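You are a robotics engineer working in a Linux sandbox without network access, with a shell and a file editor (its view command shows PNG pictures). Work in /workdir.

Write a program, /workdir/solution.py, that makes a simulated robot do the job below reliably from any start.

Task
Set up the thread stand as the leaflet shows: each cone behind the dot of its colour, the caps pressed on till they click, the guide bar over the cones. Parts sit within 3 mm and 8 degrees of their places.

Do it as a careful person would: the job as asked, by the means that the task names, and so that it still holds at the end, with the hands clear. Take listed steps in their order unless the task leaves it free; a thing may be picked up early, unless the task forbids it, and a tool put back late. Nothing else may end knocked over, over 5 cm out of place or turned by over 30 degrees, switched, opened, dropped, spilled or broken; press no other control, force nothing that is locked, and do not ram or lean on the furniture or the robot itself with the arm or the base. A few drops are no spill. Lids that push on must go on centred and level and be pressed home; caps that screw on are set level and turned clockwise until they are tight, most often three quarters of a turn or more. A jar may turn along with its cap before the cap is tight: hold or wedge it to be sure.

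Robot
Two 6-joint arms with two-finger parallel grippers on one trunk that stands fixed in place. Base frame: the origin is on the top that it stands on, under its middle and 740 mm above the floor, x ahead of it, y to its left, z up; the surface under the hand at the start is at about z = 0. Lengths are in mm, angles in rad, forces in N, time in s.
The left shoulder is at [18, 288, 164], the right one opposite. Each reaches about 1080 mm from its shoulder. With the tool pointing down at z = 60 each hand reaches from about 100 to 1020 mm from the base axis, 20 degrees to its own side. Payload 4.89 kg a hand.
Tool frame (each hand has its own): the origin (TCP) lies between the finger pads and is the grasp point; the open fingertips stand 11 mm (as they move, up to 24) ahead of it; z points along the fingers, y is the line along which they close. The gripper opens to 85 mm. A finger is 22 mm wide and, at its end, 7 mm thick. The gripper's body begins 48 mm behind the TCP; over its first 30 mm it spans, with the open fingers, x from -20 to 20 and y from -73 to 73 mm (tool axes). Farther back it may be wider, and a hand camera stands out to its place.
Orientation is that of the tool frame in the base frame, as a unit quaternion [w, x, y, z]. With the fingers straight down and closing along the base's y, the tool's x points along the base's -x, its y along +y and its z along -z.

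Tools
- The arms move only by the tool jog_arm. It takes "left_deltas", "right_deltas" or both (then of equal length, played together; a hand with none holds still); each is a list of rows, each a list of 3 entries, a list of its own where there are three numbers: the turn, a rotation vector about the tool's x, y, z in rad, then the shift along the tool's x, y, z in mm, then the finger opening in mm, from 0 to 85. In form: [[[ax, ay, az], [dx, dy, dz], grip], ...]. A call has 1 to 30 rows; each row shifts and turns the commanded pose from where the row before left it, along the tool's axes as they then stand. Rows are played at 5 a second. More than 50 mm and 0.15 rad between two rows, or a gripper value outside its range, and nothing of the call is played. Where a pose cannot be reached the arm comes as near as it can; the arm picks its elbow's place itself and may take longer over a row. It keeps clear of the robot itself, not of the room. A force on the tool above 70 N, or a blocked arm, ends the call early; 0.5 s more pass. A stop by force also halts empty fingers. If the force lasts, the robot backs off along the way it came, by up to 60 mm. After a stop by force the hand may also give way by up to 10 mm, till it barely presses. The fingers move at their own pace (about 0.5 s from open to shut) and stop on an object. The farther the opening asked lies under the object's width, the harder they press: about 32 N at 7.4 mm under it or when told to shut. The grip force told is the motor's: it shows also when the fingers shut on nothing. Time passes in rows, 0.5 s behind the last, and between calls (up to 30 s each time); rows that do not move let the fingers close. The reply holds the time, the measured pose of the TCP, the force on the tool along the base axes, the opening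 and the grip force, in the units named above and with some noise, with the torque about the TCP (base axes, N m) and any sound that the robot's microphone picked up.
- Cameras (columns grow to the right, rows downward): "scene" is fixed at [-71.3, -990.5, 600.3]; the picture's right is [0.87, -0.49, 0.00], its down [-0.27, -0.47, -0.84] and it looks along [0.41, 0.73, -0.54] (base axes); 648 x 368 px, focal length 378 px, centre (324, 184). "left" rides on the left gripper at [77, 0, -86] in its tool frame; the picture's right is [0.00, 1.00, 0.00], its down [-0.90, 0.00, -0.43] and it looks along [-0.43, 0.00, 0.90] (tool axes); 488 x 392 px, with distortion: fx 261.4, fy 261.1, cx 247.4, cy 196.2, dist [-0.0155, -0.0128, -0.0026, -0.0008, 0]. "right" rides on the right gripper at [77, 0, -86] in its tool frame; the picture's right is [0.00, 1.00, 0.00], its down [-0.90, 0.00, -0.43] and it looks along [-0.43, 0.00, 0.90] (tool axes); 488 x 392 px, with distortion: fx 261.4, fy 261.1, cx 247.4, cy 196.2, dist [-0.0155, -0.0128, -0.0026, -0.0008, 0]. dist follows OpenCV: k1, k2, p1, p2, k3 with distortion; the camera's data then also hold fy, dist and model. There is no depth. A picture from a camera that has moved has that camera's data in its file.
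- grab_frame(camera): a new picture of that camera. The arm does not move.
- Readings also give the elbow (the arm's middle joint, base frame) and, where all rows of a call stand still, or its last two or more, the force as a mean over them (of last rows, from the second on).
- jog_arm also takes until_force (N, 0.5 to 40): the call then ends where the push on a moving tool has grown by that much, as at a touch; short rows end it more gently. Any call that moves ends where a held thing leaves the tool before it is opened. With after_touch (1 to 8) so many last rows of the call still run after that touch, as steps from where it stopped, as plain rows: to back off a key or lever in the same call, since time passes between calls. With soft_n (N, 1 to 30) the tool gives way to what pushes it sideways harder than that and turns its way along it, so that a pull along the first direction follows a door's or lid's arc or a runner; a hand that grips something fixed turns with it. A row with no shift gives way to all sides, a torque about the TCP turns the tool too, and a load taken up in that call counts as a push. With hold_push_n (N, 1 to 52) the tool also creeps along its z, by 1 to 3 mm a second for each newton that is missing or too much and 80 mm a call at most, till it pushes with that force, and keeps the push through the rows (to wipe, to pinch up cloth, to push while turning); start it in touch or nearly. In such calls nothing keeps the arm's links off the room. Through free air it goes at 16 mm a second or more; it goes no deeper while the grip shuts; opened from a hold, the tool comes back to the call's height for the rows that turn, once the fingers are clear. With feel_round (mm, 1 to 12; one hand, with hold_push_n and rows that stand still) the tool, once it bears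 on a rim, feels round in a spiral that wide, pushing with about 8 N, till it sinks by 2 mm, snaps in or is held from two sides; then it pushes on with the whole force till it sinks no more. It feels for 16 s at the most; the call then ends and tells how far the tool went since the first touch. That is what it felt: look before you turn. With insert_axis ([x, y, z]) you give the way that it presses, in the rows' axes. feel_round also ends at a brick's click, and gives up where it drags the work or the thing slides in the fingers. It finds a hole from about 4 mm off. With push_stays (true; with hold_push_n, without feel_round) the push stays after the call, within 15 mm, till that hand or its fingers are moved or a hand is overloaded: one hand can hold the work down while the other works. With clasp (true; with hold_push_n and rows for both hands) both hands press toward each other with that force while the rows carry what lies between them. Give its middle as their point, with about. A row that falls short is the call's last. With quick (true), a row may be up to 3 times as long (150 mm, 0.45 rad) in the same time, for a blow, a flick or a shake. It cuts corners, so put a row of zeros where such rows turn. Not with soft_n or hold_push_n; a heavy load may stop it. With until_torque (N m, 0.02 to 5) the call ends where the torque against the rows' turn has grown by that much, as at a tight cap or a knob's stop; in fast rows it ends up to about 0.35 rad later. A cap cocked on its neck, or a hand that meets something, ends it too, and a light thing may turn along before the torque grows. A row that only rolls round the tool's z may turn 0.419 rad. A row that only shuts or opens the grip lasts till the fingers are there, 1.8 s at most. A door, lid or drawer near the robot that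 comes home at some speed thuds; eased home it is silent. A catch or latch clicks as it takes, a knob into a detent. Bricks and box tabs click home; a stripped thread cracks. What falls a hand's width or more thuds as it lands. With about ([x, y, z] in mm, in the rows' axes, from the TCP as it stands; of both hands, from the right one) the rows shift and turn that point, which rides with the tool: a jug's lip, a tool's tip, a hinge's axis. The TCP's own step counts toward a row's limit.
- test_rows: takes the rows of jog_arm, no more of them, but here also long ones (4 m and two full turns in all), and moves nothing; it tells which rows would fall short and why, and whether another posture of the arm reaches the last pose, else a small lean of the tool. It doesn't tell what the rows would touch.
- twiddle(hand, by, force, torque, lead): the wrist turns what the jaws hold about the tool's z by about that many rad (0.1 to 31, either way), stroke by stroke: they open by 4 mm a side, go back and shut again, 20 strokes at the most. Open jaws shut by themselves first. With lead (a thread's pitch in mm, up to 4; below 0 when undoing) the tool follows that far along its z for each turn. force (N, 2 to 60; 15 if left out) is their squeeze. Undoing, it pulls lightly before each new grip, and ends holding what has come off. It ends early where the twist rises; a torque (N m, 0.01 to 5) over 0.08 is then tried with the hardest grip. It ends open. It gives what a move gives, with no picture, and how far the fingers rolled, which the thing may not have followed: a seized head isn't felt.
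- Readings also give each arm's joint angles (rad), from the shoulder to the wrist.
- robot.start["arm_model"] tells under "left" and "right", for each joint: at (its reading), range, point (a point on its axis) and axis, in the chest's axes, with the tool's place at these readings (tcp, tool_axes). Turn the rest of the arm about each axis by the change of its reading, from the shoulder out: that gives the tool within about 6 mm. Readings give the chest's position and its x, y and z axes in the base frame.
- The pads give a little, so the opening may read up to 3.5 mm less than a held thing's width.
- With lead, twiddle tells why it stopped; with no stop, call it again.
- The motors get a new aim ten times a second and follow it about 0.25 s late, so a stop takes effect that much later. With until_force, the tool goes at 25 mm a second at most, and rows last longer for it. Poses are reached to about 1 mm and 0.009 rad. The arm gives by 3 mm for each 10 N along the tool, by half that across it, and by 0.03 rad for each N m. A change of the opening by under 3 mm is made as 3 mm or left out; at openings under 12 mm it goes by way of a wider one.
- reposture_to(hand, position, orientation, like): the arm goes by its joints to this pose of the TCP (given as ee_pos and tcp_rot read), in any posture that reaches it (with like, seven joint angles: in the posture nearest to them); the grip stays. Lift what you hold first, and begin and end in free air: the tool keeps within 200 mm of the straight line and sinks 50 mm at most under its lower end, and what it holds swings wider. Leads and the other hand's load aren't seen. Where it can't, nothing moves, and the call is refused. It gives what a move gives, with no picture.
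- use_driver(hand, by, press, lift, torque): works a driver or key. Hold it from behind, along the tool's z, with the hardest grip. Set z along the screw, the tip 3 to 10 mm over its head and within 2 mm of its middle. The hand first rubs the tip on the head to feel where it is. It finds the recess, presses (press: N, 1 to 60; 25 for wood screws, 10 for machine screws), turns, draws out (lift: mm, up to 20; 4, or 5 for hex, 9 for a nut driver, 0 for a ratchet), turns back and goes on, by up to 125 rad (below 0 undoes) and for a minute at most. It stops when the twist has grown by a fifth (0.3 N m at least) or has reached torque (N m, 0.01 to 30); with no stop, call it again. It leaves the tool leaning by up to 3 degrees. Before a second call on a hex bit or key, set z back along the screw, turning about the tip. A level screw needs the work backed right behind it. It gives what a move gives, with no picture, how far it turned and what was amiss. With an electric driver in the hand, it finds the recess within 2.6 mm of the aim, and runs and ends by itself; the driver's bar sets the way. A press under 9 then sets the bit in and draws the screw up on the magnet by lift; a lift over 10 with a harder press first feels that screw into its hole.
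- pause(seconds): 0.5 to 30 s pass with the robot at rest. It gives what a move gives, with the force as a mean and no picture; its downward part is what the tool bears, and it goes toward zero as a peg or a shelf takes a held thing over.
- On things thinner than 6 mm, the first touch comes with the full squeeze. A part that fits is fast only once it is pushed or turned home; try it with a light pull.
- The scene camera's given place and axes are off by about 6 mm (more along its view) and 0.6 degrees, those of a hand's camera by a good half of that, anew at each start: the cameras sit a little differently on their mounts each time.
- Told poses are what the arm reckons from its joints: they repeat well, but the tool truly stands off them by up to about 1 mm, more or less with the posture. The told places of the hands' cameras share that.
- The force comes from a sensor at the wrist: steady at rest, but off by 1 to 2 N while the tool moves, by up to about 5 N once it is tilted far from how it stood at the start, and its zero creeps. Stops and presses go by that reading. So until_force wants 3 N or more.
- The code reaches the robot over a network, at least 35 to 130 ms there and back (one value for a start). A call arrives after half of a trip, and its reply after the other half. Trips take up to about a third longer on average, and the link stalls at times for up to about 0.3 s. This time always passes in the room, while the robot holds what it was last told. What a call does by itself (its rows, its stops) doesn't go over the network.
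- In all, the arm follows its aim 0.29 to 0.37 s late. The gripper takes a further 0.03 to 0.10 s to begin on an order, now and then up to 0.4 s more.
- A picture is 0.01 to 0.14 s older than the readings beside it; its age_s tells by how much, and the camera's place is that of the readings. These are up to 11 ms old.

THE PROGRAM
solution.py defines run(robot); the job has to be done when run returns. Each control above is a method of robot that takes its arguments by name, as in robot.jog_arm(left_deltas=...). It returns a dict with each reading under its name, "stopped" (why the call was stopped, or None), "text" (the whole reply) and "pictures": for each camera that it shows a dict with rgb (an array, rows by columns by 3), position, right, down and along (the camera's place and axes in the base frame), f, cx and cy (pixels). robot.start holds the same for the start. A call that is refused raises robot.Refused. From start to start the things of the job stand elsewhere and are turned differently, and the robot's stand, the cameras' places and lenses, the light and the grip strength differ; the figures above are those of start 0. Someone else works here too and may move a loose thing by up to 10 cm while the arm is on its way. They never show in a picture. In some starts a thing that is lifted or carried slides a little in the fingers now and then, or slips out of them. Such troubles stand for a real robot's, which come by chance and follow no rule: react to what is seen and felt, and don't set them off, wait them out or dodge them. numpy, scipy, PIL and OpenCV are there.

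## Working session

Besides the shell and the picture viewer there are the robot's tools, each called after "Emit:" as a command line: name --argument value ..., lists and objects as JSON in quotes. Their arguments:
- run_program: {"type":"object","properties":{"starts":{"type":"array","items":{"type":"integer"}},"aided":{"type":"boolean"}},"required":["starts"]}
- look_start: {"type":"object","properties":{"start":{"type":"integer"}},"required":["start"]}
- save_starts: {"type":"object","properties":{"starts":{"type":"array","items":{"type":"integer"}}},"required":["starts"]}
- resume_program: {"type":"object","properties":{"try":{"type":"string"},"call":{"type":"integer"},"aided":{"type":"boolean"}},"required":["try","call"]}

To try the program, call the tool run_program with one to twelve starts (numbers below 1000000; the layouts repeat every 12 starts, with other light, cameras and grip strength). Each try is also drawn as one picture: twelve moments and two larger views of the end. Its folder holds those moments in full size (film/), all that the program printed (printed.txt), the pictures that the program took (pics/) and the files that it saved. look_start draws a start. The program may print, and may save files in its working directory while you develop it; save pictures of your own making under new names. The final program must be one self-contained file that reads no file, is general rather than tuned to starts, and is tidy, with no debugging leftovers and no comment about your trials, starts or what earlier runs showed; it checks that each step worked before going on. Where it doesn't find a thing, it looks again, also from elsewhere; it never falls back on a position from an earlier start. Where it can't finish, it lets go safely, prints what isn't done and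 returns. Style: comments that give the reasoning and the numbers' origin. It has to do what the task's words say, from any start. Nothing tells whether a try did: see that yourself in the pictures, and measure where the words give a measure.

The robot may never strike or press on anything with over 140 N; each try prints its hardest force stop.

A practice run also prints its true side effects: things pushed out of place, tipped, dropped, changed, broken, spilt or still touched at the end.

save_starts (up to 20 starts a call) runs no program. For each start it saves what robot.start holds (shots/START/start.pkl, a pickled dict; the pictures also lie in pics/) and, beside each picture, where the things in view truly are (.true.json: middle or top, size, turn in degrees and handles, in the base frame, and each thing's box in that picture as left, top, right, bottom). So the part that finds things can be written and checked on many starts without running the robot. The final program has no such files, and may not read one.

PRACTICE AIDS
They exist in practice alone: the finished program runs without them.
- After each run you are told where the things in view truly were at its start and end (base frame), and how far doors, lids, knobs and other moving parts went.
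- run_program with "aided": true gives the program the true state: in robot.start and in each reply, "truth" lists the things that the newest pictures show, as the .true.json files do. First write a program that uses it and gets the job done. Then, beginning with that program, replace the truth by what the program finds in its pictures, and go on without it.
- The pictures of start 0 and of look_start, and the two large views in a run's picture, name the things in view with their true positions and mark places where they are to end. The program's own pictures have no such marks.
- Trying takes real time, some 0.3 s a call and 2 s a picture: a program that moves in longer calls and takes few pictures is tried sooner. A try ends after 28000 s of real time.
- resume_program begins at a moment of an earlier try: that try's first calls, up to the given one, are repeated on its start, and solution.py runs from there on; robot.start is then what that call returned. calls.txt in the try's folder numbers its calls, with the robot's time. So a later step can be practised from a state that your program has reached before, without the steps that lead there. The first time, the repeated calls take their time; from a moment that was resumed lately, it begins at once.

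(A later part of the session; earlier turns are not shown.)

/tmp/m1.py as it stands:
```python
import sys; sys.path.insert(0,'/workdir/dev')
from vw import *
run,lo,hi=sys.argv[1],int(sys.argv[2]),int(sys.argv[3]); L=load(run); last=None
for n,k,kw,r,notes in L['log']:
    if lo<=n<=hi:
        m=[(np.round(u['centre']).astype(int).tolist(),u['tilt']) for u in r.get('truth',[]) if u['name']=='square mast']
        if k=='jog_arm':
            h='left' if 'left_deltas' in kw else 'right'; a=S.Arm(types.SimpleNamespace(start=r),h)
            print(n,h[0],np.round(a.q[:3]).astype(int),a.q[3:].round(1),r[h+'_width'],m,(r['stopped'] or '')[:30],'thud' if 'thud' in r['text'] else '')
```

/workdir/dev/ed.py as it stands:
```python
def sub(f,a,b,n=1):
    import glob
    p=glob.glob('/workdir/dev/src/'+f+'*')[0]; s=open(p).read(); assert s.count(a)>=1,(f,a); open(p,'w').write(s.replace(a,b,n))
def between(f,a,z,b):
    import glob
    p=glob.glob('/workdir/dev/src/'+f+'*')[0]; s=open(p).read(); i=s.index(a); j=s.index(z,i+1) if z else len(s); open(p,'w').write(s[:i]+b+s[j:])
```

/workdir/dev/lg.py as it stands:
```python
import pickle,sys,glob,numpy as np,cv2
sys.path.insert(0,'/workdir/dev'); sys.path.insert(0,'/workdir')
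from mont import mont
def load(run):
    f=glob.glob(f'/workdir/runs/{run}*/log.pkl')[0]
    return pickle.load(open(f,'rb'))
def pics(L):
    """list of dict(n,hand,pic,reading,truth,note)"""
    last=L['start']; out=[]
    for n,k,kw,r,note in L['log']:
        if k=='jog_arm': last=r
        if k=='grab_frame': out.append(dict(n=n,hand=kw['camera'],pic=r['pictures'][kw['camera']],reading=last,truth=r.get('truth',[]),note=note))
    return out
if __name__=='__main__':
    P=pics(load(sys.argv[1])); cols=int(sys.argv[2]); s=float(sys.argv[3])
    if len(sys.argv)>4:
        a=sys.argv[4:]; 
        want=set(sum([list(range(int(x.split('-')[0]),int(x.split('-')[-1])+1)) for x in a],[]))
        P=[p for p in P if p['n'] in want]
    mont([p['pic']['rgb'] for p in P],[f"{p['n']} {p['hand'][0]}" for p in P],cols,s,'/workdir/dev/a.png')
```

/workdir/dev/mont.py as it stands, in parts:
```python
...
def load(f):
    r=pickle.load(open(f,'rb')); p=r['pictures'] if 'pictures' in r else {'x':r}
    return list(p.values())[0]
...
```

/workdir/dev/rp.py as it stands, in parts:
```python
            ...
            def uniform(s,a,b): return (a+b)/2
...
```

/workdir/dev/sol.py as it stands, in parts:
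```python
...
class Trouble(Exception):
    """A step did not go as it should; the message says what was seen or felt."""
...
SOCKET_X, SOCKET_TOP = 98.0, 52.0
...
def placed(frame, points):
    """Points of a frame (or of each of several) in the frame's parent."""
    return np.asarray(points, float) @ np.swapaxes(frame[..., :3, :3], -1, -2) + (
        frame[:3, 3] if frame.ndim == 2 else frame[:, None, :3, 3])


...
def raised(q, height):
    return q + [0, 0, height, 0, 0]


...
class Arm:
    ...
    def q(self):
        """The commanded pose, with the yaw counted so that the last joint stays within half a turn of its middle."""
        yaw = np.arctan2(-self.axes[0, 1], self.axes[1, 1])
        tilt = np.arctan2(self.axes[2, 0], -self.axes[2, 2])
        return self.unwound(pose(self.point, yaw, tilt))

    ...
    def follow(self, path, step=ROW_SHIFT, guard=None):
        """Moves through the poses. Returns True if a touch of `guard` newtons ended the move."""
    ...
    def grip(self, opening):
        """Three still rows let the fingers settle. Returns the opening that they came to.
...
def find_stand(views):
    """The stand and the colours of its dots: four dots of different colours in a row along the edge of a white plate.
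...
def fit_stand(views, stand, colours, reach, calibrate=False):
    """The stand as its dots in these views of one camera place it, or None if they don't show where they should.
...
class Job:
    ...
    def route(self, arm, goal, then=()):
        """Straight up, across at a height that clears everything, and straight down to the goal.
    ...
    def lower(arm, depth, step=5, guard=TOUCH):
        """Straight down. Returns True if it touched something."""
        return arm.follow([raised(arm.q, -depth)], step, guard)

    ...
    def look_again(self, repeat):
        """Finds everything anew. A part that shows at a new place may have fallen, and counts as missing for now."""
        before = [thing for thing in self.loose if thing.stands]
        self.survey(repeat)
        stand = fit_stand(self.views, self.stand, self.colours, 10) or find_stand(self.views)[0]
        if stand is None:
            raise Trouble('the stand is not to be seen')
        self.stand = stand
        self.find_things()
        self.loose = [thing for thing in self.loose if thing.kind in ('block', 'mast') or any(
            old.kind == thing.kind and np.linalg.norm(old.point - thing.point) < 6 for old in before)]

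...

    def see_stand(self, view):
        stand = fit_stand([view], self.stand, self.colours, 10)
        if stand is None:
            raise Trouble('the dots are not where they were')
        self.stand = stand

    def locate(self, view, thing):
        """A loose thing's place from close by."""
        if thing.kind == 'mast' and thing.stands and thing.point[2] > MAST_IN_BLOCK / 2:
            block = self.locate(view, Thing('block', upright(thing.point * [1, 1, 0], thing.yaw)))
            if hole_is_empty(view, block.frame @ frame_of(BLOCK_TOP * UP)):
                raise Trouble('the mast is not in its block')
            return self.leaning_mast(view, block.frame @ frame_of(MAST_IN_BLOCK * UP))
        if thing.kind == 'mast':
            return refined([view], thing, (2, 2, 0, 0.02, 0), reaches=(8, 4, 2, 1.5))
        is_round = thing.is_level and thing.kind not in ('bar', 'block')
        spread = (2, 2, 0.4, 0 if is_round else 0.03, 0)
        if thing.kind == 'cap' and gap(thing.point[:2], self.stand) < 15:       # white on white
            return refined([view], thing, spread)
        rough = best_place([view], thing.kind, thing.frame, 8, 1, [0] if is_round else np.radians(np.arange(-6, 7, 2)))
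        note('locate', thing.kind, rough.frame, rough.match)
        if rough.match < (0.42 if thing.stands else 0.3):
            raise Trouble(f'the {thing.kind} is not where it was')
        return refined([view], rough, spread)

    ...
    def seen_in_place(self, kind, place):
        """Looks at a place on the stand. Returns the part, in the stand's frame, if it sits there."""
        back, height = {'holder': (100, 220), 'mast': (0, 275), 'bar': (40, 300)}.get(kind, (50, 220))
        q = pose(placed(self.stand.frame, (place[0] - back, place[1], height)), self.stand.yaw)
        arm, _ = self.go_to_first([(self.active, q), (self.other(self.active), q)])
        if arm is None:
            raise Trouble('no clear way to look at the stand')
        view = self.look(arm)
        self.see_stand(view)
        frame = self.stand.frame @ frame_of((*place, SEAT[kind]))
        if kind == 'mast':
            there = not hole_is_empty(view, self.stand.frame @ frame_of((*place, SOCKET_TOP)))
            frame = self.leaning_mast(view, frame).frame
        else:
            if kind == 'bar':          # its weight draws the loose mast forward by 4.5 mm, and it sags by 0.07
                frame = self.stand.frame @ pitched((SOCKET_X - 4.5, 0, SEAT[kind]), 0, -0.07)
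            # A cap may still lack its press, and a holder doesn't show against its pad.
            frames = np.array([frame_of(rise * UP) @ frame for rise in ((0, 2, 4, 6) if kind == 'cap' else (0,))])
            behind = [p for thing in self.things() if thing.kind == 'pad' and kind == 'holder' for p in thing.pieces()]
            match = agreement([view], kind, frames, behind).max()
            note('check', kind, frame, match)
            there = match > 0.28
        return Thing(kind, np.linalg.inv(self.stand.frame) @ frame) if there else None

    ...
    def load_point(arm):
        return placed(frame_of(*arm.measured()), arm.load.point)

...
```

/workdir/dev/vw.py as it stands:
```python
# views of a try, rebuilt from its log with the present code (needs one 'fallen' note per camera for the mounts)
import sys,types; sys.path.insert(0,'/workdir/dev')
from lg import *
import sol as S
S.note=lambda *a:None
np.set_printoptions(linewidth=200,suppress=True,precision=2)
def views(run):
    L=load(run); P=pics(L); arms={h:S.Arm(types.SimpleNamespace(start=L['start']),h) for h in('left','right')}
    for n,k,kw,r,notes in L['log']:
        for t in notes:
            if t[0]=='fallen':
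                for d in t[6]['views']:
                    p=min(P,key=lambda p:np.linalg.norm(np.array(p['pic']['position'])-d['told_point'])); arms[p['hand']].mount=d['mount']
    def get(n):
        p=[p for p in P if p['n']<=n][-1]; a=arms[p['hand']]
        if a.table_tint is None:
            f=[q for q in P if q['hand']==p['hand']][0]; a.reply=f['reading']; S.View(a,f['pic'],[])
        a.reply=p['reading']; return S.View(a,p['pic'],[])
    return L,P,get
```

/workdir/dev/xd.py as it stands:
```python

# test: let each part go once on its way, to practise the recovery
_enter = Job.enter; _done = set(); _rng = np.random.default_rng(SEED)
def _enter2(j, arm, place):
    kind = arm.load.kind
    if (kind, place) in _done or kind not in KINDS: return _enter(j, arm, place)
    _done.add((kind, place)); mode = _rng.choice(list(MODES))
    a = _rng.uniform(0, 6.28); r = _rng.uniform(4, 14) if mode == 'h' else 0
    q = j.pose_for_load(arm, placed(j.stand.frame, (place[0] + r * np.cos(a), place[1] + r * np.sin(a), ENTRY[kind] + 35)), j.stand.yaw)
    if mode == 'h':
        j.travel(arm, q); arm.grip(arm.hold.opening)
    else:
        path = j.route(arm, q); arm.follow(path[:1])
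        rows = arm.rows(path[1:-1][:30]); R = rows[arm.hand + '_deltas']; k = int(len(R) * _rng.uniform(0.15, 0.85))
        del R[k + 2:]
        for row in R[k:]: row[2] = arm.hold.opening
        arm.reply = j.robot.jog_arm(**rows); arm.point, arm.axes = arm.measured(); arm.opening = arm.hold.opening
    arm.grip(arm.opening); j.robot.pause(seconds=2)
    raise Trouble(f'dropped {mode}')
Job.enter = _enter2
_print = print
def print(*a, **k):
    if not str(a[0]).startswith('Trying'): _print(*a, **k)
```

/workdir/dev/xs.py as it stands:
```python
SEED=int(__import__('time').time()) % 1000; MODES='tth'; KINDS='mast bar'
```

```bash
cd /workdir/dev; cat > /tmp/p.py <<'E'
import sys; sys.path.insert(0,'/workdir/dev')
from ed import *
sub('60',"""        stand = fit_stand(self.views, self.stand, self.colours, 10) or find_stand(self.views)[0]
        if stand is None:
            raise Trouble('the stand is not to be seen')
        self.stand = stand
""","""        # What has fallen may cover the dots. Nothing is fitted till they show again.
        self.stand = fit_stand(self.views, self.stand, self.colours, 10) or find_stand(self.views)[0] or self.stand
""")
between('60',"    def see_stand(self","    def locate","")
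sub('60',"""        self.see_stand(view)
        frame =""","""        self.stand = fit_stand([view], self.stand, self.colours, 10) or self.stand
        frame =""")
sub('60',"""        self.see_stand(view)
        pivot""","""        stand = fit_stand([view], self.stand, self.colours, 10)
        if stand is None:
            raise Trouble('the dots are not where they were')
        self.stand = stand
        pivot""")
s=open('/workdir/dev/xd.py').read()
s=s.replace("""    if mode == 'h':
        j.travel""","""    if mode == 'r':
        path = j.route(arm, q); arm.follow([raised(arm.q, _rng.uniform(0, 1) * (path[0][2] - arm.q[2]))]); arm.grip(arm.hold.opening)
    elif mode == 'h':
        j.travel""")
open('/workdir/dev/xd.py','w').write(s)
E
python /tmp/p.py; echo "SEED=int(__import__('time').time()) % 1000; MODES='rrt'; KINDS='mast bar'" > xs.py;  ./build.sh dev/xs.py dev/xd.py dev/xr52.py
```

```text
(no output)
```

Emit:
resume_program --try "026_start52" --call 618 --aided true

```text
start 52: the program ran to its end; ended at 1187 s after 303 calls; force stops 0; side effects: none; picture: runs/034_start52/film.png
truly, at the start (base frame, mm): thread stand base middle [379.0, -84.0, 74.0], turned -85.0 degrees; felt pad middle [402.0, 323.0, 5.0], turned 38.0 degrees; cone holder middle [102.0, -134.0, 24.0], turned 2.0 degrees; yellow thread cone middle [505.0, -403.0, 53.0], turned -96.0 degrees; felt pad middle [219.0, 363.0, 5.0], turned 121.0 degrees; cone holder middle [305.0, -543.0, 24.0], turned 90.0 degrees; green thread cone middle [431.0, 144.0, 53.0], turned -91.0 degrees; felt pad middle [130.0, -16.0, 5.0], turned 55.0 degrees; cone holder middle [219.0, -437.0, 24.0], turned -153.0 degrees; red thread cone middle [402.0, -352.0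, 53.0], turned -87.0 degrees; felt pad middle [195.0, 128.0, 5.0], turned -126.0 degrees; cone holder middle [149.0, -223.0, 24.0], turned -60.0 degrees; blue thread cone middle [453.0, 227.0, 53.0], turned -117.0 degrees; square mast middle [549.0, -515.0, 111.0], turned -59.0 degrees; thread guide bar middle [245.0, -100.0, 13.0], turned -90.0 degrees; spool cap middle [323.0, 206.0, 8.0], turned -91.0 degrees
truly, at the end (base frame, mm): thread stand base middle [379.0, -84.0, 74.0], turned -85.0 degrees; felt pad middle [368.0, -43.0, 22.0], turned 51.0 degrees; yellow thread cone middle [361.0, 41.0, 83.0], turned -76.0 degrees; felt pad middle [360.0, 43.0, 22.0], turned 138.0 degrees; green thread cone middle [367.0, -44.0, 83.0], turned -71.0 degrees; felt pad middle [382.0, -212.0, 22.0], turned 18.0 degrees; red thread cone middle [375.0, -127.0, 83.0], turned -83.0 degrees; felt pad middle [375.0, -127.0, 22.0], turned 177.0 degrees; blue thread cone middle [382.0, -213.0, 83.0], turned -158.0 degrees; square mast middle [424.0, -80.0, 123.0], turned -85.0 degrees; thread guide bar middle [396.0, -82.0, 220.0], turned -85.0 degrees; spool cap middle [368.0, -42.0, 145.0], turned -67.0 degrees; spool cap middle [361.0, 42.0, 145.0], turned -95.0 degrees; spool cap middle [375.0, -127.0, 145.0], turned -70.0 degrees; spool cap middle [381.0, -212.0, 145.0], turned -127.0 degrees; mast holder middle [548.0, -515.0, 18.0], turned -59.0 degrees
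The thread stand is set up.
cpu 63
```

```bash
cd /workdir/dev; ./build.sh dev/xs.py dev/xd.py dev/xr56.py
```

```text
(no output)
```

Emit:
resume_program --try "026_start56" --call 548 --aided true

```text
start 56: the program ran to its end; ended at 1188 s after 411 calls; force stops 0; side effects: none; picture: runs/035_start56/film.png
truly, at the start (base frame, mm): thread stand base middle [380.0, -100.0, 74.0], turned -90.0 degrees; cone holder middle [246.0, -408.0, 24.0], turned 139.0 degrees; yellow thread cone middle [462.0, -423.0, 53.0], turned -81.0 degrees; felt pad middle [500.0, -32.0, 5.0], turned -152.0 degrees; cone holder middle [410.0, -617.0, 24.0], turned -1.0 degrees; green thread cone middle [495.0, 110.0, 53.0], turned -102.0 degrees; felt pad middle [117.0, -12.0, 5.0], turned -18.0 degrees; cone holder middle [112.0, -174.0, 24.0], turned -90.0 degrees; red thread cone middle [403.0, -327.0, 53.0], turned -93.0 degrees; felt pad middle [44.0, 104.0, 5.0], turned -94.0 degrees; cone holder middle [566.0, -271.0, 24.0], turned 172.0 degrees; blue thread cone middle [498.0, 231.0, 53.0], turned -106.0 degrees; square mast middle [369.0, -535.0, 111.0], turned -90.0 degrees; thread guide bar middle [249.0, -16.0, 13.0], turned -87.0 degrees; spool cap middle [405.0, 189.0, 8.0], turned -59.0 degrees; spool cap middle [259.0, -298.0, 8.0], turned 165.0 degrees
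truly, at the end (base frame, mm): thread stand base middle [380.0, -100.0, 74.0], turned -90.0 degrees; felt pad middle [373.0, 27.0, 22.0], turned 158.0 degrees; yellow thread cone middle [372.0, 27.0, 83.0], turned -66.0 degrees; felt pad middle [371.0, -227.0, 22.0], turned 176.0 degrees; green thread cone middle [372.0, -59.0, 83.0], turned -132.0 degrees; felt pad middle [371.0, -143.0, 22.0], turned -35.0 degrees; red thread cone middle [372.0, -142.0, 83.0], turned -93.0 degrees; felt pad middle [373.0, -57.0, 22.0], turned -15.0 degrees; blue thread cone middle [373.0, -227.0, 83.0], turned -151.0 degrees; square mast middle [425.0, -100.0, 123.0], turned 90.0 degrees; thread guide bar middle [397.0, -100.0, 220.0], turned -90.0 degrees; spool cap middle [372.0, 28.0, 145.0], turned -44.0 degrees; spool cap middle [372.0, -142.0, 145.0], turned 156.0 degrees; spool cap middle [372.0, -57.0, 145.0], turned 32.0 degrees; spool cap middle [372.0, -227.0, 145.0], turned -84.0 degrees; mast holder middle [368.0, -535.0, 18.0], turned -89.0 degrees
The thread stand is set up.
cpu 52
```

```bash
cd /workdir/dev; python fv.py 034 035 2>&1 | cut -c1-700
```

```text
== 034_start52
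15 mast dropped t: (67 z6 p90 m0.69) taken down 1.0/1.0
159 bar dropped r: (213 z29 p-0 m0.51 ERR 3,0,1 tilt 25) (225 z28 p-24 m0.79) taken down 0.6/0.6
== 035_start56
17 mast dropped t: (71 z6 p90 m0.65)
82 mast out of the fingers: (136 z6 p90 m0.65) 141[the hand touched something 9 mm short of the mas] (189 z6 p90 m0.68) taken down -0.8/-0.8
281 bar dropped r: (333 z24 p-19 m0.69) taken down 0.1/0.1
```

```bash
cd /workdir/dev; python /tmp/m1.py 035_start56 72 83;  python /tmp/m1.py 035_start56 137 141; python /tmp/m1.py 035_start56 190 200
```

```text
72 r [ 441 -576   97] [-1.2 -0. ] 25.6 [([441, -576, 6], 90)]  
74 r [ 441 -576   82] [-1.2 -0. ] 25.6 [([441, -576, 6], 90)]  
75 r [ 441 -576   27] [-1.2 -0. ] 25.6 [([441, -576, 6], 90)]  
77 r [ 441 -576   27] [-1.2 -0. ] 12.0 [([441, -576, 6], 90)]  
78 r [ 441 -576   27] [-1.2 -0. ] 12.0 [([441, -576, 6], 90)]  
79 r [ 441 -576   66] [-1.2 -0. ] 0.0 [([443, -574, 6], 90)] stopped in row 5 (right hand): 
80 r [ 441 -576   66] [-1.2 -0. ] 0.0 [([443, -574, 6], 90)]  
81 r [ 441 -576   66] [-1.2 -0. ] 0.0 [([443, -574, 6], 90)]  
82 r [ 441 -576   66] [-1.2 -0. ] 0.0 [([443, -574, 6], 90)]  
83 r [ 441 -576   66] [-1.2 -0. ] 0.0 [([443, -574, 6], 90)]  
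137 r [ 443 -575   98] [-1.2  0.1] 25.6 [([443, -574, 6], 90)]  
139 r [ 444 -574   83] [-1.2  0.1] 25.6 [([443, -574, 6], 90)]  
140 r [ 444 -575   36] [-1.2  0.1] 25.6 [([484, -630, 6], 90)] stopped in row 12 (right hand) 
190 r [ 488 -640   97] [-1.2  0.8] 26.4 [([484, -630, 6], 90)]  
192 r [ 489 -641   82] [-1.2  0.8] 26.4 [([484, -630, 6], 90)]  
193 r [ 489 -641   27] [-1.2  0.8] 26.4 [([484, -630, 6], 90)]  
195 r [ 489 -641   27] [-1.2  0.8] 12.0 [([485, -630, 6], 90)]  
196 r [ 489 -641   27] [-1.2  0.8] 12.0 [([485, -630, 6], 90)]  
197 r [ 489 -641   67] [-1.2  0.8] 12.0 [([484, -629, 46], 90)]  
198 r [ 489 -641   67] [-1.2  0.8] 12.0 [([484, -629, 46], 90)]  
200 r [ 499 -640  158] [-0.  -0.8] 12.0 [([520, -641, 146], 0)]  
```

```bash
cd /workdir/dev; ./build.sh; ls ../runs/035_start56/; cat ev.py
```

```text
calls.txt
film
film.png
log.pkl
pics
printed.txt
solution.py
# ev.py RUN... : troubles, pecks, large in-hand shifts, low matches
from lg import *
import os
for pat in sys.argv[1:]:
  for run in sorted(os.path.basename(p) for p in glob.glob('/workdir/runs/'+pat+'*')):
    L=load(run); out=[]
    for n,k,kw,r,notes in L['log']:
        for t in notes:
            if t[0]=='trouble': out.append(f'{n} T[{t[2][:40]}]')
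            if t[0]=='peck': out.append(f'{n} peck {t[1]} z{t[3][2]:.0f}')
            if t[0]=='load' and (np.abs(t[3][:3]).max()>1.6 or abs(t[3][3])>.02 or t[4]<.5): out.append(f'{n} load {t[1]} {np.round(t[3],1).tolist()} {t[4]:.2f}')
            if t[0]=='seat' and (abs(t[2])>1.6 or (t[1]=='cap' and not t[3])): out.append(f'{n} seat {t[1]} {t[2]:.1f} {t[3]}')
            if t[0]=='check' and .15<t[3]<.4: out.append(f'{n} check {t[1]} {t[3]:.2f}')
            if t[0]=='locate' and .3<t[3]<.55: out.append(f'{n} locate {t[1]} {t[3]:.2f}')
            if t[0]=='fallen': out.append(f'{n} f {t[1]} p{np.degrees(t[3]):.0f} {t[4]:.2f}')
        if k=='jog_arm':
            for l in r['text'].split('\n'):
                if 'leant' in l: out.append(f'{n} {l[:90]}')
    print(run[4:],'; '.join(out))
```

Emit:
run_program --starts '[63,64,65,66,67,68,69,70]' --aided true

```text
start 63: the program ran to its end; ended at 791 s after 553 calls; force stops 0; side effects: none; picture: runs/036_start63/film.png
truly, at the start (base frame, mm): thread stand base middle [390.0, 21.0, 74.0], turned -88.0 degrees; felt pad middle [194.0, 419.0, 5.0], turned -10.0 degrees; cone holder middle [408.0, -201.0, 24.0], turned 84.0 degrees; yellow thread cone middle [413.0, -355.0, 53.0], turned -119.0 degrees; felt pad middle [335.0, 412.0, 5.0], turned 12.0 degrees; cone holder middle [449.0, -558.0, 24.0], turned 130.0 degrees; green thread cone middle [429.0, 252.0, 53.0], turned -160.0 degrees; felt pad middle [511.0, 80.0, 5.0], turned 2.0 degrees; cone holder middle [278.0, -373.0, 24.0], turned -165.0 degrees; red thread cone middle [510.0, -222.0, 53.0], turned -74.0 degrees; felt pad middle [159.0, 237.0, 5.0], turned 75.0 degrees; cone holder middle [390.0, -480.0, 24.0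], turned 33.0 degrees; blue thread cone middle [545.0, 322.0, 53.0], turned -123.0 degrees; square mast middle [526.0, -400.0, 111.0], turned -122.0 degrees; thread guide bar middle [218.0, -77.0, 13.0], turned -111.0 degrees; spool cap middle [265.0, 264.0, 8.0], turned -71.0 degrees
truly, at the end (base frame, mm): thread stand base middle [390.0, 21.0, 74.0], turned -88.0 degrees; felt pad middle [380.0, 148.0, 22.0], turned -13.0 degrees; cone holder middle [386.0, -107.0, 50.0], turned 77.0 degrees; yellow thread cone middle [379.0, 148.0, 83.0], turned -117.0 degrees; felt pad middle [381.0, 63.0, 22.0], turned -3.0 degrees; green thread cone middle [381.0, 64.0, 83.0], turned -158.0 degrees; felt pad middle [385.0, -107.0, 22.0], turned 17.0 degrees; cone holder middle [384.0, -22.0, 50.0], turned -164.0 degrees; red thread cone middle [383.0, -22.0, 83.0], turned -87.0 degrees; felt pad middle [384.0, -22.0, 22.0], turned 91.0 degrees; blue thread cone middle [386.0, -108.0, 83.0], turned -121.0 degrees; square mast middle [435.0, 22.0, 123.0], turned -88.0 degrees; thread guide bar middle [407.0, 21.0, 220.0], turned -88.0 degrees; spool cap middle [379.0, 148.0, 145.0], turned -66.0 degrees; spool cap middle [385.0, -107.0, 145.0], turned -89.0 degrees; spool cap middle [381.0, 63.0, 145.0], turned -94.0 degrees
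Trying again: the red is not where it was.
The thread stand is set up.
cpu 38

start 64: the program ran to its end; ended at 790 s after 677 calls; force stops 0; side effects: none; picture: runs/036_start64/film.png
truly, at the start (base frame, mm): thread stand base middle [379.0, -84.0, 74.0], turned -85.0 degrees; felt pad middle [402.0, 323.0, 5.0], turned 38.0 degrees; yellow thread cone middle [505.0, -403.0, 53.0], turned -96.0 degrees; felt pad middle [219.0, 363.0, 5.0], turned 121.0 degrees; cone holder middle [305.0, -543.0, 24.0], turned 90.0 degrees; green thread cone middle [431.0, 144.0, 53.0], turned -91.0 degrees; cone holder middle [219.0, -437.0, 24.0], turned -153.0 degrees; red thread cone middle [402.0, -352.0, 53.0], turned -87.0 degrees; felt pad middle [195.0, 128.0, 5.0], turned -126.0 degrees; cone holder middle [149.0, -223.0, 24.0], turned -60.0 degrees; blue thread cone middle [453.0, 227.0, 53.0], turned -117.0 degrees; square mast middle [549.0, -515.0, 111.0], turned -59.0 degrees; thread guide bar middle [244.0, -100.0, 13.0], turned -90.0 degrees; spool cap middle [323.0, 206.0, 8.0], turned -91.0 degrees; spool cap middle [329.0, 143.0, 8.0], turned -16.0 degrees; spool cap middle [329.0, -317.0, 8.0], turned -132.0 degrees
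truly, at the end (base frame, mm): thread stand base middle [379.0, -84.0, 74.0], turned -85.0 degrees; felt pad middle [368.0, -42.0, 22.0], turned 51.0 degrees; yellow thread cone middle [361.0, 42.0, 83.0], turned -76.0 degrees; felt pad middle [361.0, 43.0, 22.0], turned 138.0 degrees; green thread cone middle [367.0, -42.0, 83.0], turned -71.0 degrees; felt pad middle [375.0, -128.0, 22.0], turned -14.0 degrees; red thread cone middle [374.0, -127.0, 83.0], turned -83.0 degrees; felt pad middle [381.0, -212.0, 22.0], turned -101.0 degrees; cone holder middle [382.0, -212.0, 50.0], turned -64.0 degrees; blue thread cone middle [382.0, -213.0, 83.0], turned -160.0 degrees; square mast middle [424.0, -81.0, 123.0], turned 5.0 degrees; thread guide bar middle [396.0, -83.0, 220.0], turned -85.0 degrees; spool cap middle [368.0, -43.0, 145.0], turned -65.0 degrees; spool cap middle [361.0, 42.0, 145.0], turned -95.0 degrees; spool cap middle [375.0, -127.0, 145.0], turned -61.0 degrees; spool cap middle [381.0, -212.0, 145.0], turned -128.0 degrees
Trying again: the pad is not where it was.
The thread stand is set up.
cpu 41

start 65: the program ran to its end; ended at 689 s after 497 calls; force stops 0; side effects: none; picture: runs/036_start65/film.png
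truly, at the start (base frame, mm): thread stand base middle [420.0, 6.0, 74.0], turned -83.0 degrees; felt pad middle [122.0, 147.0, 5.0], turned 133.0 degrees; cone holder middle [244.0, -234.0, 24.0], turned 10.0 degrees; yellow thread cone middle [414.0, -315.0, 53.0], turned -95.0 degrees; felt pad middle [209.0, 428.0, 5.0], turned -164.0 degrees; cone holder middle [568.0, -337.0, 24.0], turned 134.0 degrees; green thread cone middle [518.0, 266.0, 53.0], turned -72.0 degrees; felt pad middle [122.0, 3.0, 5.0], turned -97.0 degrees; red thread cone middle [493.0, -226.0, 53.0], turned -10.0 degrees; felt pad middle [362.0, 475.0, 5.0], turned -15.0 degrees; cone holder middle [182.0, -352.0, 24.0], turned -81.0 degrees; blue thread cone middle [426.0, 304.0, 53.0], turned -54.0 degrees; square mast middle [452.0, -405.0, 111.0], turned -106.0 degrees; thread guide bar middle [256.0, 26.0, 13.0], turned -90.0 degrees; spool cap middle [328.0, 365.0, 8.0], turned -77.0 degrees; spool cap middle [339.0, -348.0, 8.0], turned 43.0 degrees
truly, at the end (base frame, mm): thread stand base middle [420.0, 6.0, 74.0], turned -83.0 degrees; felt pad middle [416.0, -37.0, 22.0], turned -175.0 degrees; cone holder middle [427.0, -121.0, 50.0], turned 8.0 degrees; yellow thread cone middle [397.0, 132.0, 83.0], turned -88.0 degrees; felt pad middle [407.0, 47.0, 22.0], turned -158.0 degrees; green thread cone middle [406.0, 47.0, 83.0], turned -66.0 degrees; felt pad middle [427.0, -121.0, 22.0], turned -132.0 degrees; red thread cone middle [417.0, -36.0, 83.0], turned -3.0 degrees; felt pad middle [396.0, 131.0, 22.0], turned -37.0 degrees; cone holder middle [396.0, 131.0, 50.0], turned -90.0 degrees; blue thread cone middle [427.0, -122.0, 83.0], turned -46.0 degrees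; square mast middle [464.0, 11.0, 123.0], turned -83.0 degrees; thread guide bar middle [436.0, 8.0, 220.0], turned -83.0 degrees; spool cap middle [407.0, 47.0, 145.0], turned -85.0 degrees; spool cap middle [396.0, 131.0, 145.0], turned 80.0 degrees; spool cap middle [417.0, -37.0, 145.0], turned -88.0 degrees
The thread stand is set up.
cpu 28

start 66: the program ran to its end; ended at 709 s after 830 calls; force stops 0; side effects: none; picture: runs/036_start66/film.png
truly, at the start (base frame, mm): thread stand base middle [330.0, -50.0, 74.0], turned -90.0 degrees; felt pad middle [26.0, 265.0, 5.0], turned -137.0 degrees; cone holder middle [210.0, -323.0, 24.0], turned 38.0 degrees; yellow thread cone middle [493.0, -356.0, 53.0], turned -93.0 degrees; felt pad middle [493.0, 270.0, 5.0], turned -90.0 degrees; cone holder middle [439.0, -78.0, 24.0], turned -1.0 degrees; green thread cone middle [474.0, 65.0, 53.0], turned 0.0 degrees; felt pad middle [128.0, 210.0, 5.0], turned 166.0 degrees; cone holder middle [120.0, -255.0, 24.0], turned 85.0 degrees; red thread cone middle [390.0, -315.0, 53.0], turned -105.0 degrees; felt pad middle [193.0, 332.0, 5.0], turned 30.0 degrees; cone holder middle [218.0, -469.0, 24.0], turned 24.0 degrees; blue thread cone middle [367.0, 276.0, 53.0], turned -96.0 degrees; square mast middle [370.0, -471.0, 111.0], turned -101.0 degrees; thread guide bar middle [160.0, -34.0, 13.0], turned -91.0 degrees; spool cap middle [286.0, 271.0, 8.0], turned -107.0 degrees
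truly, at the end (base frame, mm): thread stand base middle [330.0, -50.0, 74.0], turned -90.0 degrees; felt pad middle [323.0, 78.0, 22.0], turned -63.0 degrees; cone holder middle [322.0, -92.0, 50.0], turned 25.0 degrees; yellow thread cone middle [322.0, 78.0, 83.0], turned -93.0 degrees; felt pad middle [321.0, -93.0, 22.0], turned -90.0 degrees; cone holder middle [322.0, -177.0, 50.0], turned -15.0 degrees; green thread cone middle [321.0, -7.0, 83.0], turned -30.0 degrees; felt pad middle [322.0, -178.0, 22.0], turned 165.0 degrees; red thread cone middle [322.0, -92.0, 83.0], turned -105.0 degrees; felt pad middle [322.0, -8.0, 22.0], turned 30.0 degrees; blue thread cone middle [322.0, -178.0, 83.0], turned -96.0 degrees; square mast middle [375.0, -50.0, 123.0], turned -90.0 degrees; thread guide bar middle [346.0, -50.0, 220.0], turned -90.0 degrees; spool cap middle [322.0, -7.0, 145.0], turned -113.0 degrees; spool cap middle [322.0, 78.0, 145.0], turned -46.0 degrees; spool cap middle [322.0, -92.0, 145.0], turned -47.0 degrees
The thread stand is set up.
cpu 41

start 67: the program ran to its end; ended at 800 s after 653 calls; force stops 0; side effects: none; picture: runs/036_start67/film.png
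truly, at the start (base frame, mm): thread stand base middle [386.0, -95.0, 74.0], turned -93.0 degrees; felt pad middle [343.0, 265.0, 5.0], turned 10.0 degrees; cone holder middle [187.0, -541.0, 24.0], turned -143.0 degrees; yellow thread cone middle [491.0, -423.0, 53.0], turned -92.0 degrees; felt pad middle [426.0, 390.0, 5.0], turned 5.0 degrees; cone holder middle [356.0, -548.0, 24.0], turned 118.0 degrees; green thread cone middle [485.0, 144.0, 53.0], turned -97.0 degrees; cone holder middle [263.0, -351.0, 24.0], turned -131.0 degrees; red thread cone middle [449.0, -325.0, 53.0], turned -85.0 degrees; felt pad middle [265.0, 86.0, 5.0], turned 100.0 degrees; cone holder middle [137.0, -282.0, 24.0], turned -80.0 degrees; blue thread cone middle [506.0, 237.0, 53.0], turned -103.0 degrees; square mast middle [447.0, -522.0, 111.0], turned -92.0 degrees; thread guide bar middle [228.0, -143.0, 13.0], turned -90.0 degrees; spool cap middle [226.0, 188.0, 8.0], turned -112.0 degrees; spool cap middle [335.0, -429.0, 8.0], turned -58.0 degrees
truly, at the end (base frame, mm): thread stand base middle [386.0, -95.0, 74.0], turned -93.0 degrees; felt pad middle [377.0, -137.0, 22.0], turned 6.0 degrees; yellow thread cone middle [385.0, 32.0, 83.0], turned -80.0 degrees; felt pad middle [385.0, 32.0, 22.0], turned -21.0 degrees; green thread cone middle [379.0, -53.0, 83.0], turned -85.0 degrees; felt pad middle [380.0, -53.0, 22.0], turned -107.0 degrees; cone holder middle [371.0, -223.0, 50.0], turned -136.0 degrees; red thread cone middle [375.0, -137.0, 83.0], turned -88.0 degrees; felt pad middle [371.0, -222.0, 22.0], turned 51.0 degrees; cone holder middle [375.0, -137.0, 50.0], turned -155.0 degrees; blue thread cone middle [372.0, -222.0, 83.0], turned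 -151.0 degrees; square mast middle [431.0, -98.0, 123.0], turned -93.0 degrees; thread guide bar middle [403.0, -96.0, 220.0], turned -93.0 degrees; spool cap middle [385.0, 32.0, 145.0], turned -101.0 degrees; spool cap middle [376.0, -137.0, 145.0], turned -28.0 degrees; spool cap middle [380.0, -53.0, 145.0], turned -73.0 degrees
Trying again: the pad is not where it was.
The thread stand is set up.
cpu 41

start 68: the program ran to its end; ended at 701 s after 634 calls; force stops 0; side effects: none; picture: runs/036_start68/film.png
truly, at the start (base frame, mm): thread stand base middle [380.0, -100.0, 74.0], turned -90.0 degrees; felt pad middle [174.0, 373.0, 5.0], turned 126.0 degrees; cone holder middle [246.0, -408.0, 24.0], turned 139.0 degrees; yellow thread cone middle [462.0, -423.0, 53.0], turned -81.0 degrees; felt pad middle [500.0, -32.0, 5.0], turned -152.0 degrees; cone holder middle [410.0, -617.0, 24.0], turned -1.0 degrees; green thread cone middle [495.0, 110.0, 53.0], turned -102.0 degrees; red thread cone middle [403.0, -327.0, 53.0], turned -93.0 degrees; cone holder middle [566.0, -271.0, 24.0], turned 172.0 degrees; blue thread cone middle [498.0, 231.0, 53.0], turned -106.0 degrees; square mast middle [369.0, -535.0, 111.0], turned -90.0 degrees; thread guide bar middle [249.0, -16.0, 13.0], turned -87.0 degrees; spool cap middle [405.0, 189.0, 8.0], turned -59.0 degrees; spool cap middle [259.0, -298.0, 8.0], turned 165.0 degrees; spool cap middle [342.0, 139.0, 8.0], turned 19.0 degrees; spool cap middle [316.0, -317.0, 8.0], turned -85.0 degrees
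truly, at the end (base frame, mm): thread stand base middle [380.0, -100.0, 74.0], turned -90.0 degrees; felt pad middle [372.0, 27.0, 22.0], turned 160.0 degrees; yellow thread cone middle [371.0, 27.0, 83.0], turned -66.0 degrees; felt pad middle [372.0, -228.0, 22.0], turned -164.0 degrees; cone holder middle [371.0, 27.0, 50.0], turned 35.0 degrees; green thread cone middle [372.0, -57.0, 83.0], turned -132.0 degrees; felt pad middle [373.0, -143.0, 22.0], turned -44.0 degrees; red thread cone middle [372.0, -142.0, 83.0], turned -93.0 degrees; felt pad middle [372.0, -57.0, 22.0], turned -13.0 degrees; cone holder middle [372.0, -228.0, 50.0], turned 176.0 degrees; blue thread cone middle [372.0, -227.0, 83.0], turned -151.0 degrees; square mast middle [425.0, -100.0, 123.0], turned -90.0 degrees; thread guide bar middle [397.0, -100.0, 220.0], turned -90.0 degrees; spool cap middle [372.0, 28.0, 145.0], turned -44.0 degrees; spool cap middle [372.0, -142.0, 145.0], turned 161.0 degrees; spool cap middle [372.0, -57.0, 145.0], turned 33.0 degrees
The thread stand is set up.
cpu 32

start 69: the program ran to its end; ended at 749 s after 652 calls; force stops 0; side effects: none; picture: runs/036_start69/film.png
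truly, at the start (base frame, mm): thread stand base middle [371.0, -3.0, 74.0], turned -90.0 degrees; felt pad middle [248.0, 295.0, 5.0], turned 1.0 degrees; cone holder middle [524.0, -172.0, 24.0], turned -143.0 degrees; yellow thread cone middle [529.0, -286.0, 53.0], turned -65.0 degrees; felt pad middle [241.0, 372.0, 5.0], turned 172.0 degrees; cone holder middle [216.0, -397.0, 24.0], turned 152.0 degrees; green thread cone middle [447.0, 244.0, 53.0], turned 122.0 degrees; cone holder middle [537.0, -406.0, 24.0], turned -124.0 degrees; red thread cone middle [436.0, -236.0, 53.0], turned -79.0 degrees; felt pad middle [245.0, 211.0, 5.0], turned -102.0 degrees; cone holder middle [82.0, -232.0, 24.0], turned 85.0 degrees; blue thread cone middle [438.0, 380.0, 53.0], turned 68.0 degrees; square mast middle [399.0, -469.0, 111.0], turned -75.0 degrees; thread guide bar middle [199.0, -31.0, 13.0], turned -82.0 degrees; spool cap middle [331.0, 332.0, 8.0], turned -123.0 degrees; spool cap middle [320.0, -345.0, 8.0], turned -106.0 degrees
truly, at the end (base frame, mm): thread stand base middle [371.0, -3.0, 74.0], turned -90.0 degrees; felt pad middle [363.0, 39.0, 22.0], turned 1.0 degrees; cone holder middle [362.0, -131.0, 50.0], turned -151.0 degrees; yellow thread cone middle [362.0, 126.0, 83.0], turned -65.0 degrees; felt pad middle [363.0, 124.0, 22.0], turned 168.0 degrees; green thread cone middle [362.0, 40.0, 83.0], turned 121.0 degrees; felt pad middle [362.0, -45.0, 22.0], turned -77.0 degrees; red thread cone middle [363.0, -45.0, 83.0], turned -79.0 degrees; felt pad middle [362.0, -131.0, 22.0], turned -82.0 degrees; blue thread cone middle [362.0, -132.0, 83.0], turned 53.0 degrees; square mast middle [415.0, -3.0, 123.0], turned -90.0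 degrees; thread guide bar middle [387.0, -3.0, 220.0], turned -90.0 degrees; spool cap middle [363.0, 40.0, 145.0], turned -121.0 degrees; spool cap middle [363.0, 125.0, 145.0], turned -103.0 degrees; spool cap middle [362.0, -45.0, 145.0], turned -64.0 degrees; spool cap middle [362.0, -130.0, 145.0], turned -30.0 degrees
The thread stand is set up.
cpu 34

start 70: the program ran to its end; ended at 798 s after 843 calls; force stops 0; side effects: none; picture: runs/036_start70/film.png
truly, at the start (base frame, mm): thread stand base middle [338.0, -37.0, 74.0], turned -98.0 degrees; felt pad middle [203.0, 309.0, 5.0], turned 84.0 degrees; cone holder middle [206.0, -573.0, 24.0], turned 105.0 degrees; yellow thread cone middle [393.0, -386.0, 53.0], turned -109.0 degrees; felt pad middle [486.0, 289.0, 5.0], turned -118.0 degrees; cone holder middle [176.0, -357.0, 24.0], turned 95.0 degrees; green thread cone middle [485.0, 175.0, 53.0], turned -107.0 degrees; felt pad middle [431.0, 397.0, 5.0], turned -133.0 degrees; red thread cone middle [362.0, -288.0, 53.0], turned -107.0 degrees; felt pad middle [289.0, 399.0, 5.0], turned 112.0 degrees; cone holder middle [497.0, -453.0, 24.0], turned 0.0 degrees; blue thread cone middle [381.0, 274.0, 53.0], turned -65.0 degrees; square mast middle [331.0, -526.0, 111.0], turned -95.0 degrees; thread guide bar middle [174.0, 3.0, 13.0], turned -96.0 degrees; spool cap middle [279.0, 304.0, 8.0], turned -95.0 degrees; spool cap middle [187.0, -263.0, 8.0], turned -76.0 degrees
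truly, at the end (base frame, mm): thread stand base middle [338.0, -37.0, 74.0], turned -98.0 degrees; felt pad middle [325.0, -78.0, 22.0], turned 109.0 degrees; yellow thread cone middle [347.0, 89.0, 83.0], turned -105.0 degrees; felt pad middle [314.0, -163.0, 22.0], turned -113.0 degrees; cone holder middle [313.0, -162.0, 50.0], turned 59.0 degrees; green thread cone middle [335.0, 6.0, 83.0], turned -100.0 degrees; felt pad middle [347.0, 90.0, 22.0], turned -155.0 degrees; cone holder middle [325.0, -78.0, 50.0], turned 175.0 degrees; red thread cone middle [324.0, -78.0, 83.0], turned -115.0 degrees; felt pad middle [336.0, 7.0, 22.0], turned 101.0 degrees; blue thread cone middle [312.0, -163.0, 83.0], turned -73.0 degrees; square mast middle [382.0, -44.0, 123.0], turned -98.0 degrees; thread guide bar middle [355.0, -40.0, 220.0], turned -98.0 degrees; spool cap middle [348.0, 90.0, 145.0], turned -103.0 degrees; spool cap middle [313.0, -162.0, 145.0], turned -99.0 degrees; spool cap middle [336.0, 6.0, 145.0], turned -86.0 degrees
Trying again: the pad slipped out of the fingers.
The thread stand is set up.
cpu 49
```

```bash
cd /workdir/dev; python ev.py 036 | cut -c1-420
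```

```text
start63 292 T[the red is not where it was]; 341 f red p-0 0.82
start64 77 T[the pad is not where it was]; 134 f pad p-0 0.97; 454 load blue [0.9, 0.2, 0.1, 0.0] 0.40; 459 load blue [0.6, 0.2, 0.4, 0.0] 0.35; 461 seat blue 4.5 0; 509 seat green 3.5 0
start65 346 load yellow [0.1, -0.0, 0.2, 0.0] 0.48; 460 peck mast z-0
start66 440 seat red 3.9 0; 769 peck cap z-4
start67 148 T[the pad is not where it was]; 194 f pad p-0 0.09; 208 f pad p-0 0.95; 625 seat mast 25.7 0; 646 load bar [-0.4, 0.2, 0.8, -0.0] 0.91
start68 515 peck cap z-4; 567 peck mast z0; 573 peck mast z-0; 579 peck mast z-1; 585 peck mast z-1; 591 peck mast z-1; 597 peck mast z-1
start69 
start70 80 T[the pad slipped out of the fingers]; 131 f pad p-0 0.92
```

View /workdir/runs/036_start69/film.png

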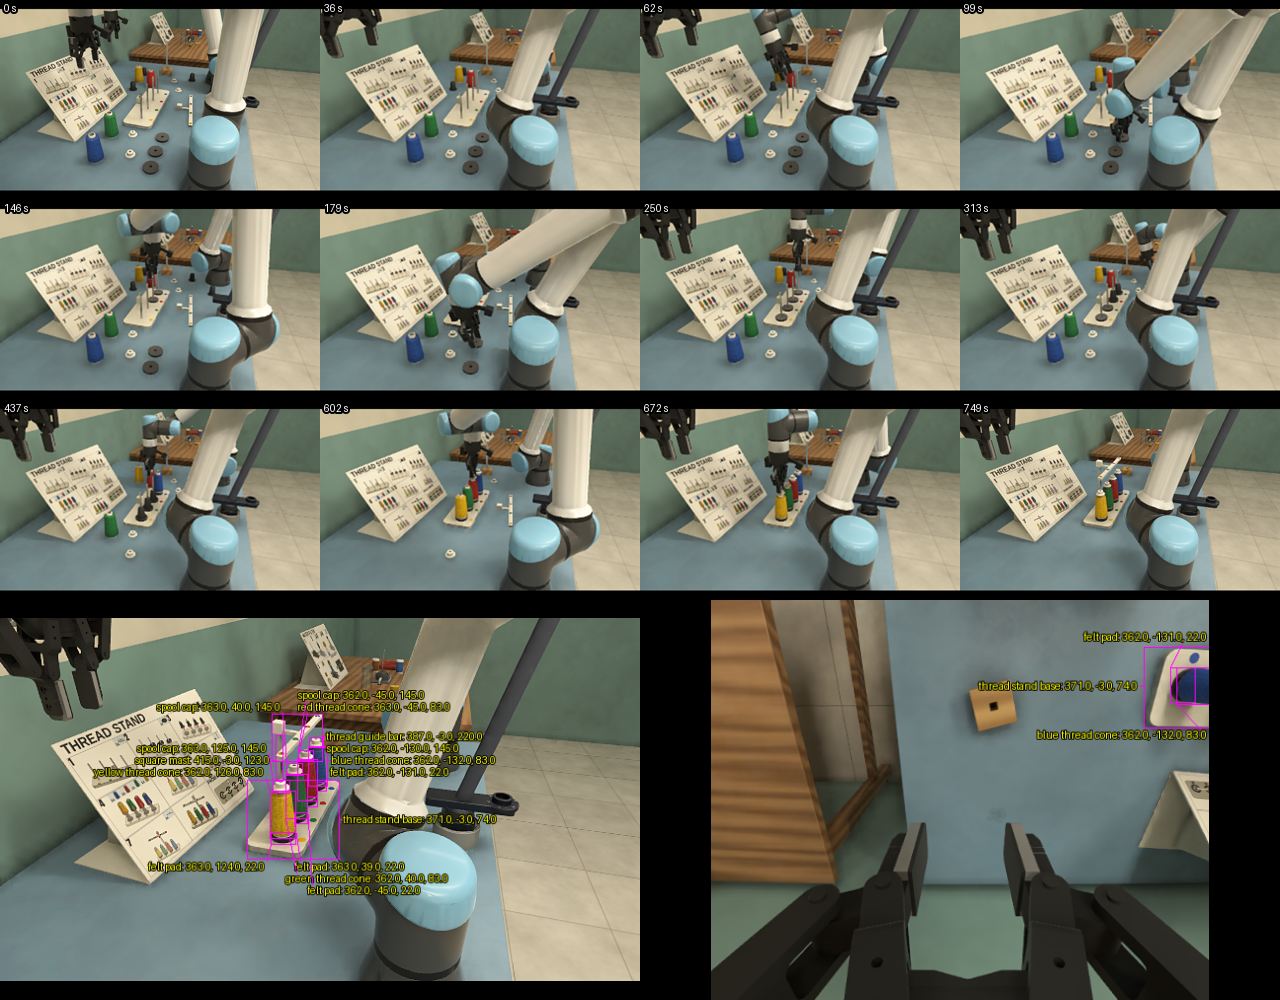

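```bash
cd /workdir/dev; cat > xe.py <<'E'

_lg = Job.let_go
def _truth(j, tag):
    r = j.robot.grab_frame(camera='scene'); T = {u['name']: u for u in r['truth']}
    inv = np.linalg.inv(j.stand.frame)
    print(tag, [(k[-4:], placed(inv, T[k]['centre']).round(1).tolist(), T[k]['tilt']) for k in ('square mast', 'thread guide bar') if k in T and (k[-1] == 't' or T[k]['centre'][2] > 100)], j.active.reply[j.active.hand + '_contact_force'], j.active.clicks)
def _lg2(j, arm):
    kind = arm.load.kind; X = j.stand.frame[:3, 0]
    if kind in ('mast', 'bar'):
        _truth(j, kind + ' seated')
        if PRESS:
            q = arm.q; j.lower(arm, 14, step=1.5, guard=32); _truth(j, 'pressed'); arm.follow([q], 2)
    if kind == 'bar' and BACK:
        home = placed(j.stand.frame, (SOCKET_X, 0, 0)); d = (home - j.load_point(arm)) * [1, 1, 0]
        q = arm.q + [*d, 0, 0]
        arm.follow([q + [*(BACK * X), 0, 0]], 1.5, 8); _truth(j, 'back')
        arm.follow([q + [*(END * X), 0, 0]], 1.0); _truth(j, 'upright')
    _lg(j, arm)
    if kind == 'bar':
        _truth(j, 'let go'); j.robot.pause(seconds=30); _truth(j, '30 s');
Job.let_go = _lg2
_r2 = Job.run
def _r3(j):
    _r2(j); _truth(j, 'end'); j.robot.pause(seconds=30); _truth(j, 'end + 30')
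Job.run = _r3
E
echo "PRESS=1; BACK=6; END=0" > xf.py; ./build.sh dev/xf.py dev/xe.py dev/xr52.py
```

```text
(no output)
```

Emit:
resume_program --try "026_start52" --call 618 --aided true

```text
start 52: the program ran to its end; ended at 864 s after 77 calls; force stops 0; side effects: ts mast is still touched; picture: runs/037_start52/film.png
truly, at the start (base frame, mm): thread stand base middle [379.0, -84.0, 74.0], turned -85.0 degrees; felt pad middle [402.0, 323.0, 5.0], turned 38.0 degrees; cone holder middle [102.0, -134.0, 24.0], turned 2.0 degrees; yellow thread cone middle [505.0, -403.0, 53.0], turned -96.0 degrees; felt pad middle [219.0, 363.0, 5.0], turned 121.0 degrees; cone holder middle [305.0, -543.0, 24.0], turned 90.0 degrees; green thread cone middle [431.0, 144.0, 53.0], turned -91.0 degrees; felt pad middle [130.0, -16.0, 5.0], turned 55.0 degrees; cone holder middle [219.0, -437.0, 24.0], turned -153.0 degrees; red thread cone middle [402.0, -352.0, 53.0], turned -87.0 degrees; felt pad middle [195.0, 128.0, 5.0], turned -126.0 degrees; cone holder middle [149.0, -223.0, 24.0], turned -60.0 degrees; blue thread cone middle [453.0, 227.0, 53.0], turned -117.0 degrees; square mast middle [549.0, -515.0, 111.0], turned -59.0 degrees; thread guide bar middle [245.0, -100.0, 13.0], turned -90.0 degrees; spool cap middle [323.0, 206.0, 8.0], turned -91.0 degrees
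truly, at the end (base frame, mm): thread stand base middle [379.0, -84.0, 74.0], turned -85.0 degrees; felt pad middle [368.0, -43.0, 22.0], turned 51.0 degrees; yellow thread cone middle [361.0, 41.0, 83.0], turned -76.0 degrees; felt pad middle [360.0, 43.0, 22.0], turned 138.0 degrees; green thread cone middle [367.0, -44.0, 83.0], turned -71.0 degrees; felt pad middle [382.0, -212.0, 22.0], turned 18.0 degrees; red thread cone middle [375.0, -127.0, 83.0], turned -83.0 degrees; felt pad middle [375.0, -127.0, 22.0], turned 177.0 degrees; blue thread cone middle [382.0, -213.0, 83.0], turned -158.0 degrees; square mast middle [479.0, 281.0, 105.0], turned 0.0 degrees; thread guide bar middle [245.0, -100.0, 13.0], turned -90.0 degrees; spool cap middle [368.0, -42.0, 145.0], turned -67.0 degrees; spool cap middle [361.0, 42.0, 145.0], turned -95.0 degrees; spool cap middle [375.0, -127.0, 145.0], turned -70.0 degrees; spool cap middle [381.0, -212.0, 145.0], turned -127.0 degrees; leaflet middle [647.0, -116.0, 133.0], turned -71.0 degrees
mast seated [('mast', [98.3, 0.4, 123.2], 0)] [-0.3, -0.5, 0.5] 0
Trying again: the right arm fell short of its aim.
Trying again: the right arm fell short of its aim.
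mast seated [('mast', [219.4, 353.0, 105.2], 0)] [-0.1, -0.3, 0.8] 0
Trying again: the right arm fell short of its aim.
Trying again: the right arm fell short of its aim.
mast seated [('mast', [142.8, 398.1, 105.2], 0)] [-0.5, -0.1, 0.8] 0
Trying again: the right arm fell short of its aim.
Trying again: the right arm fell short of its aim.
mast seated [('mast', [106.1, 442.1, 105.2], 1)] [0.3, -0.2, 0.6] 0
Trying again: the right arm fell short of its aim.
Trying again: the right arm fell short of its aim.
mast seated [('mast', [99.8, 362.4, 105.2], 1)] [-0.5, -0.4, 0.3] 0
Trying again: the right arm fell short of its aim.
Trying again: the right arm fell short of its aim.
Not done: the mast could not be fitted. Still to fit: mast, bar
mast seated [('mast', [178.5, 355.2, 105.2], 1)] [0.0, 0.2, 0.4] 0
mast seated [('mast', [179.6, 356.1, 108.2], 2)] [0.1, -0.1, -0.8] 0
The hand could not be taken away: the right arm fell short of its aim.
end [('mast', [177.5, 355.3, 105.2], 2)] [-1.1, -1.5, 18.6] 0
end + 30 [('mast', [179.6, 356.1, 105.2], 2)] [-1.1, -1.5, 18.6] 0
cpu 3
```

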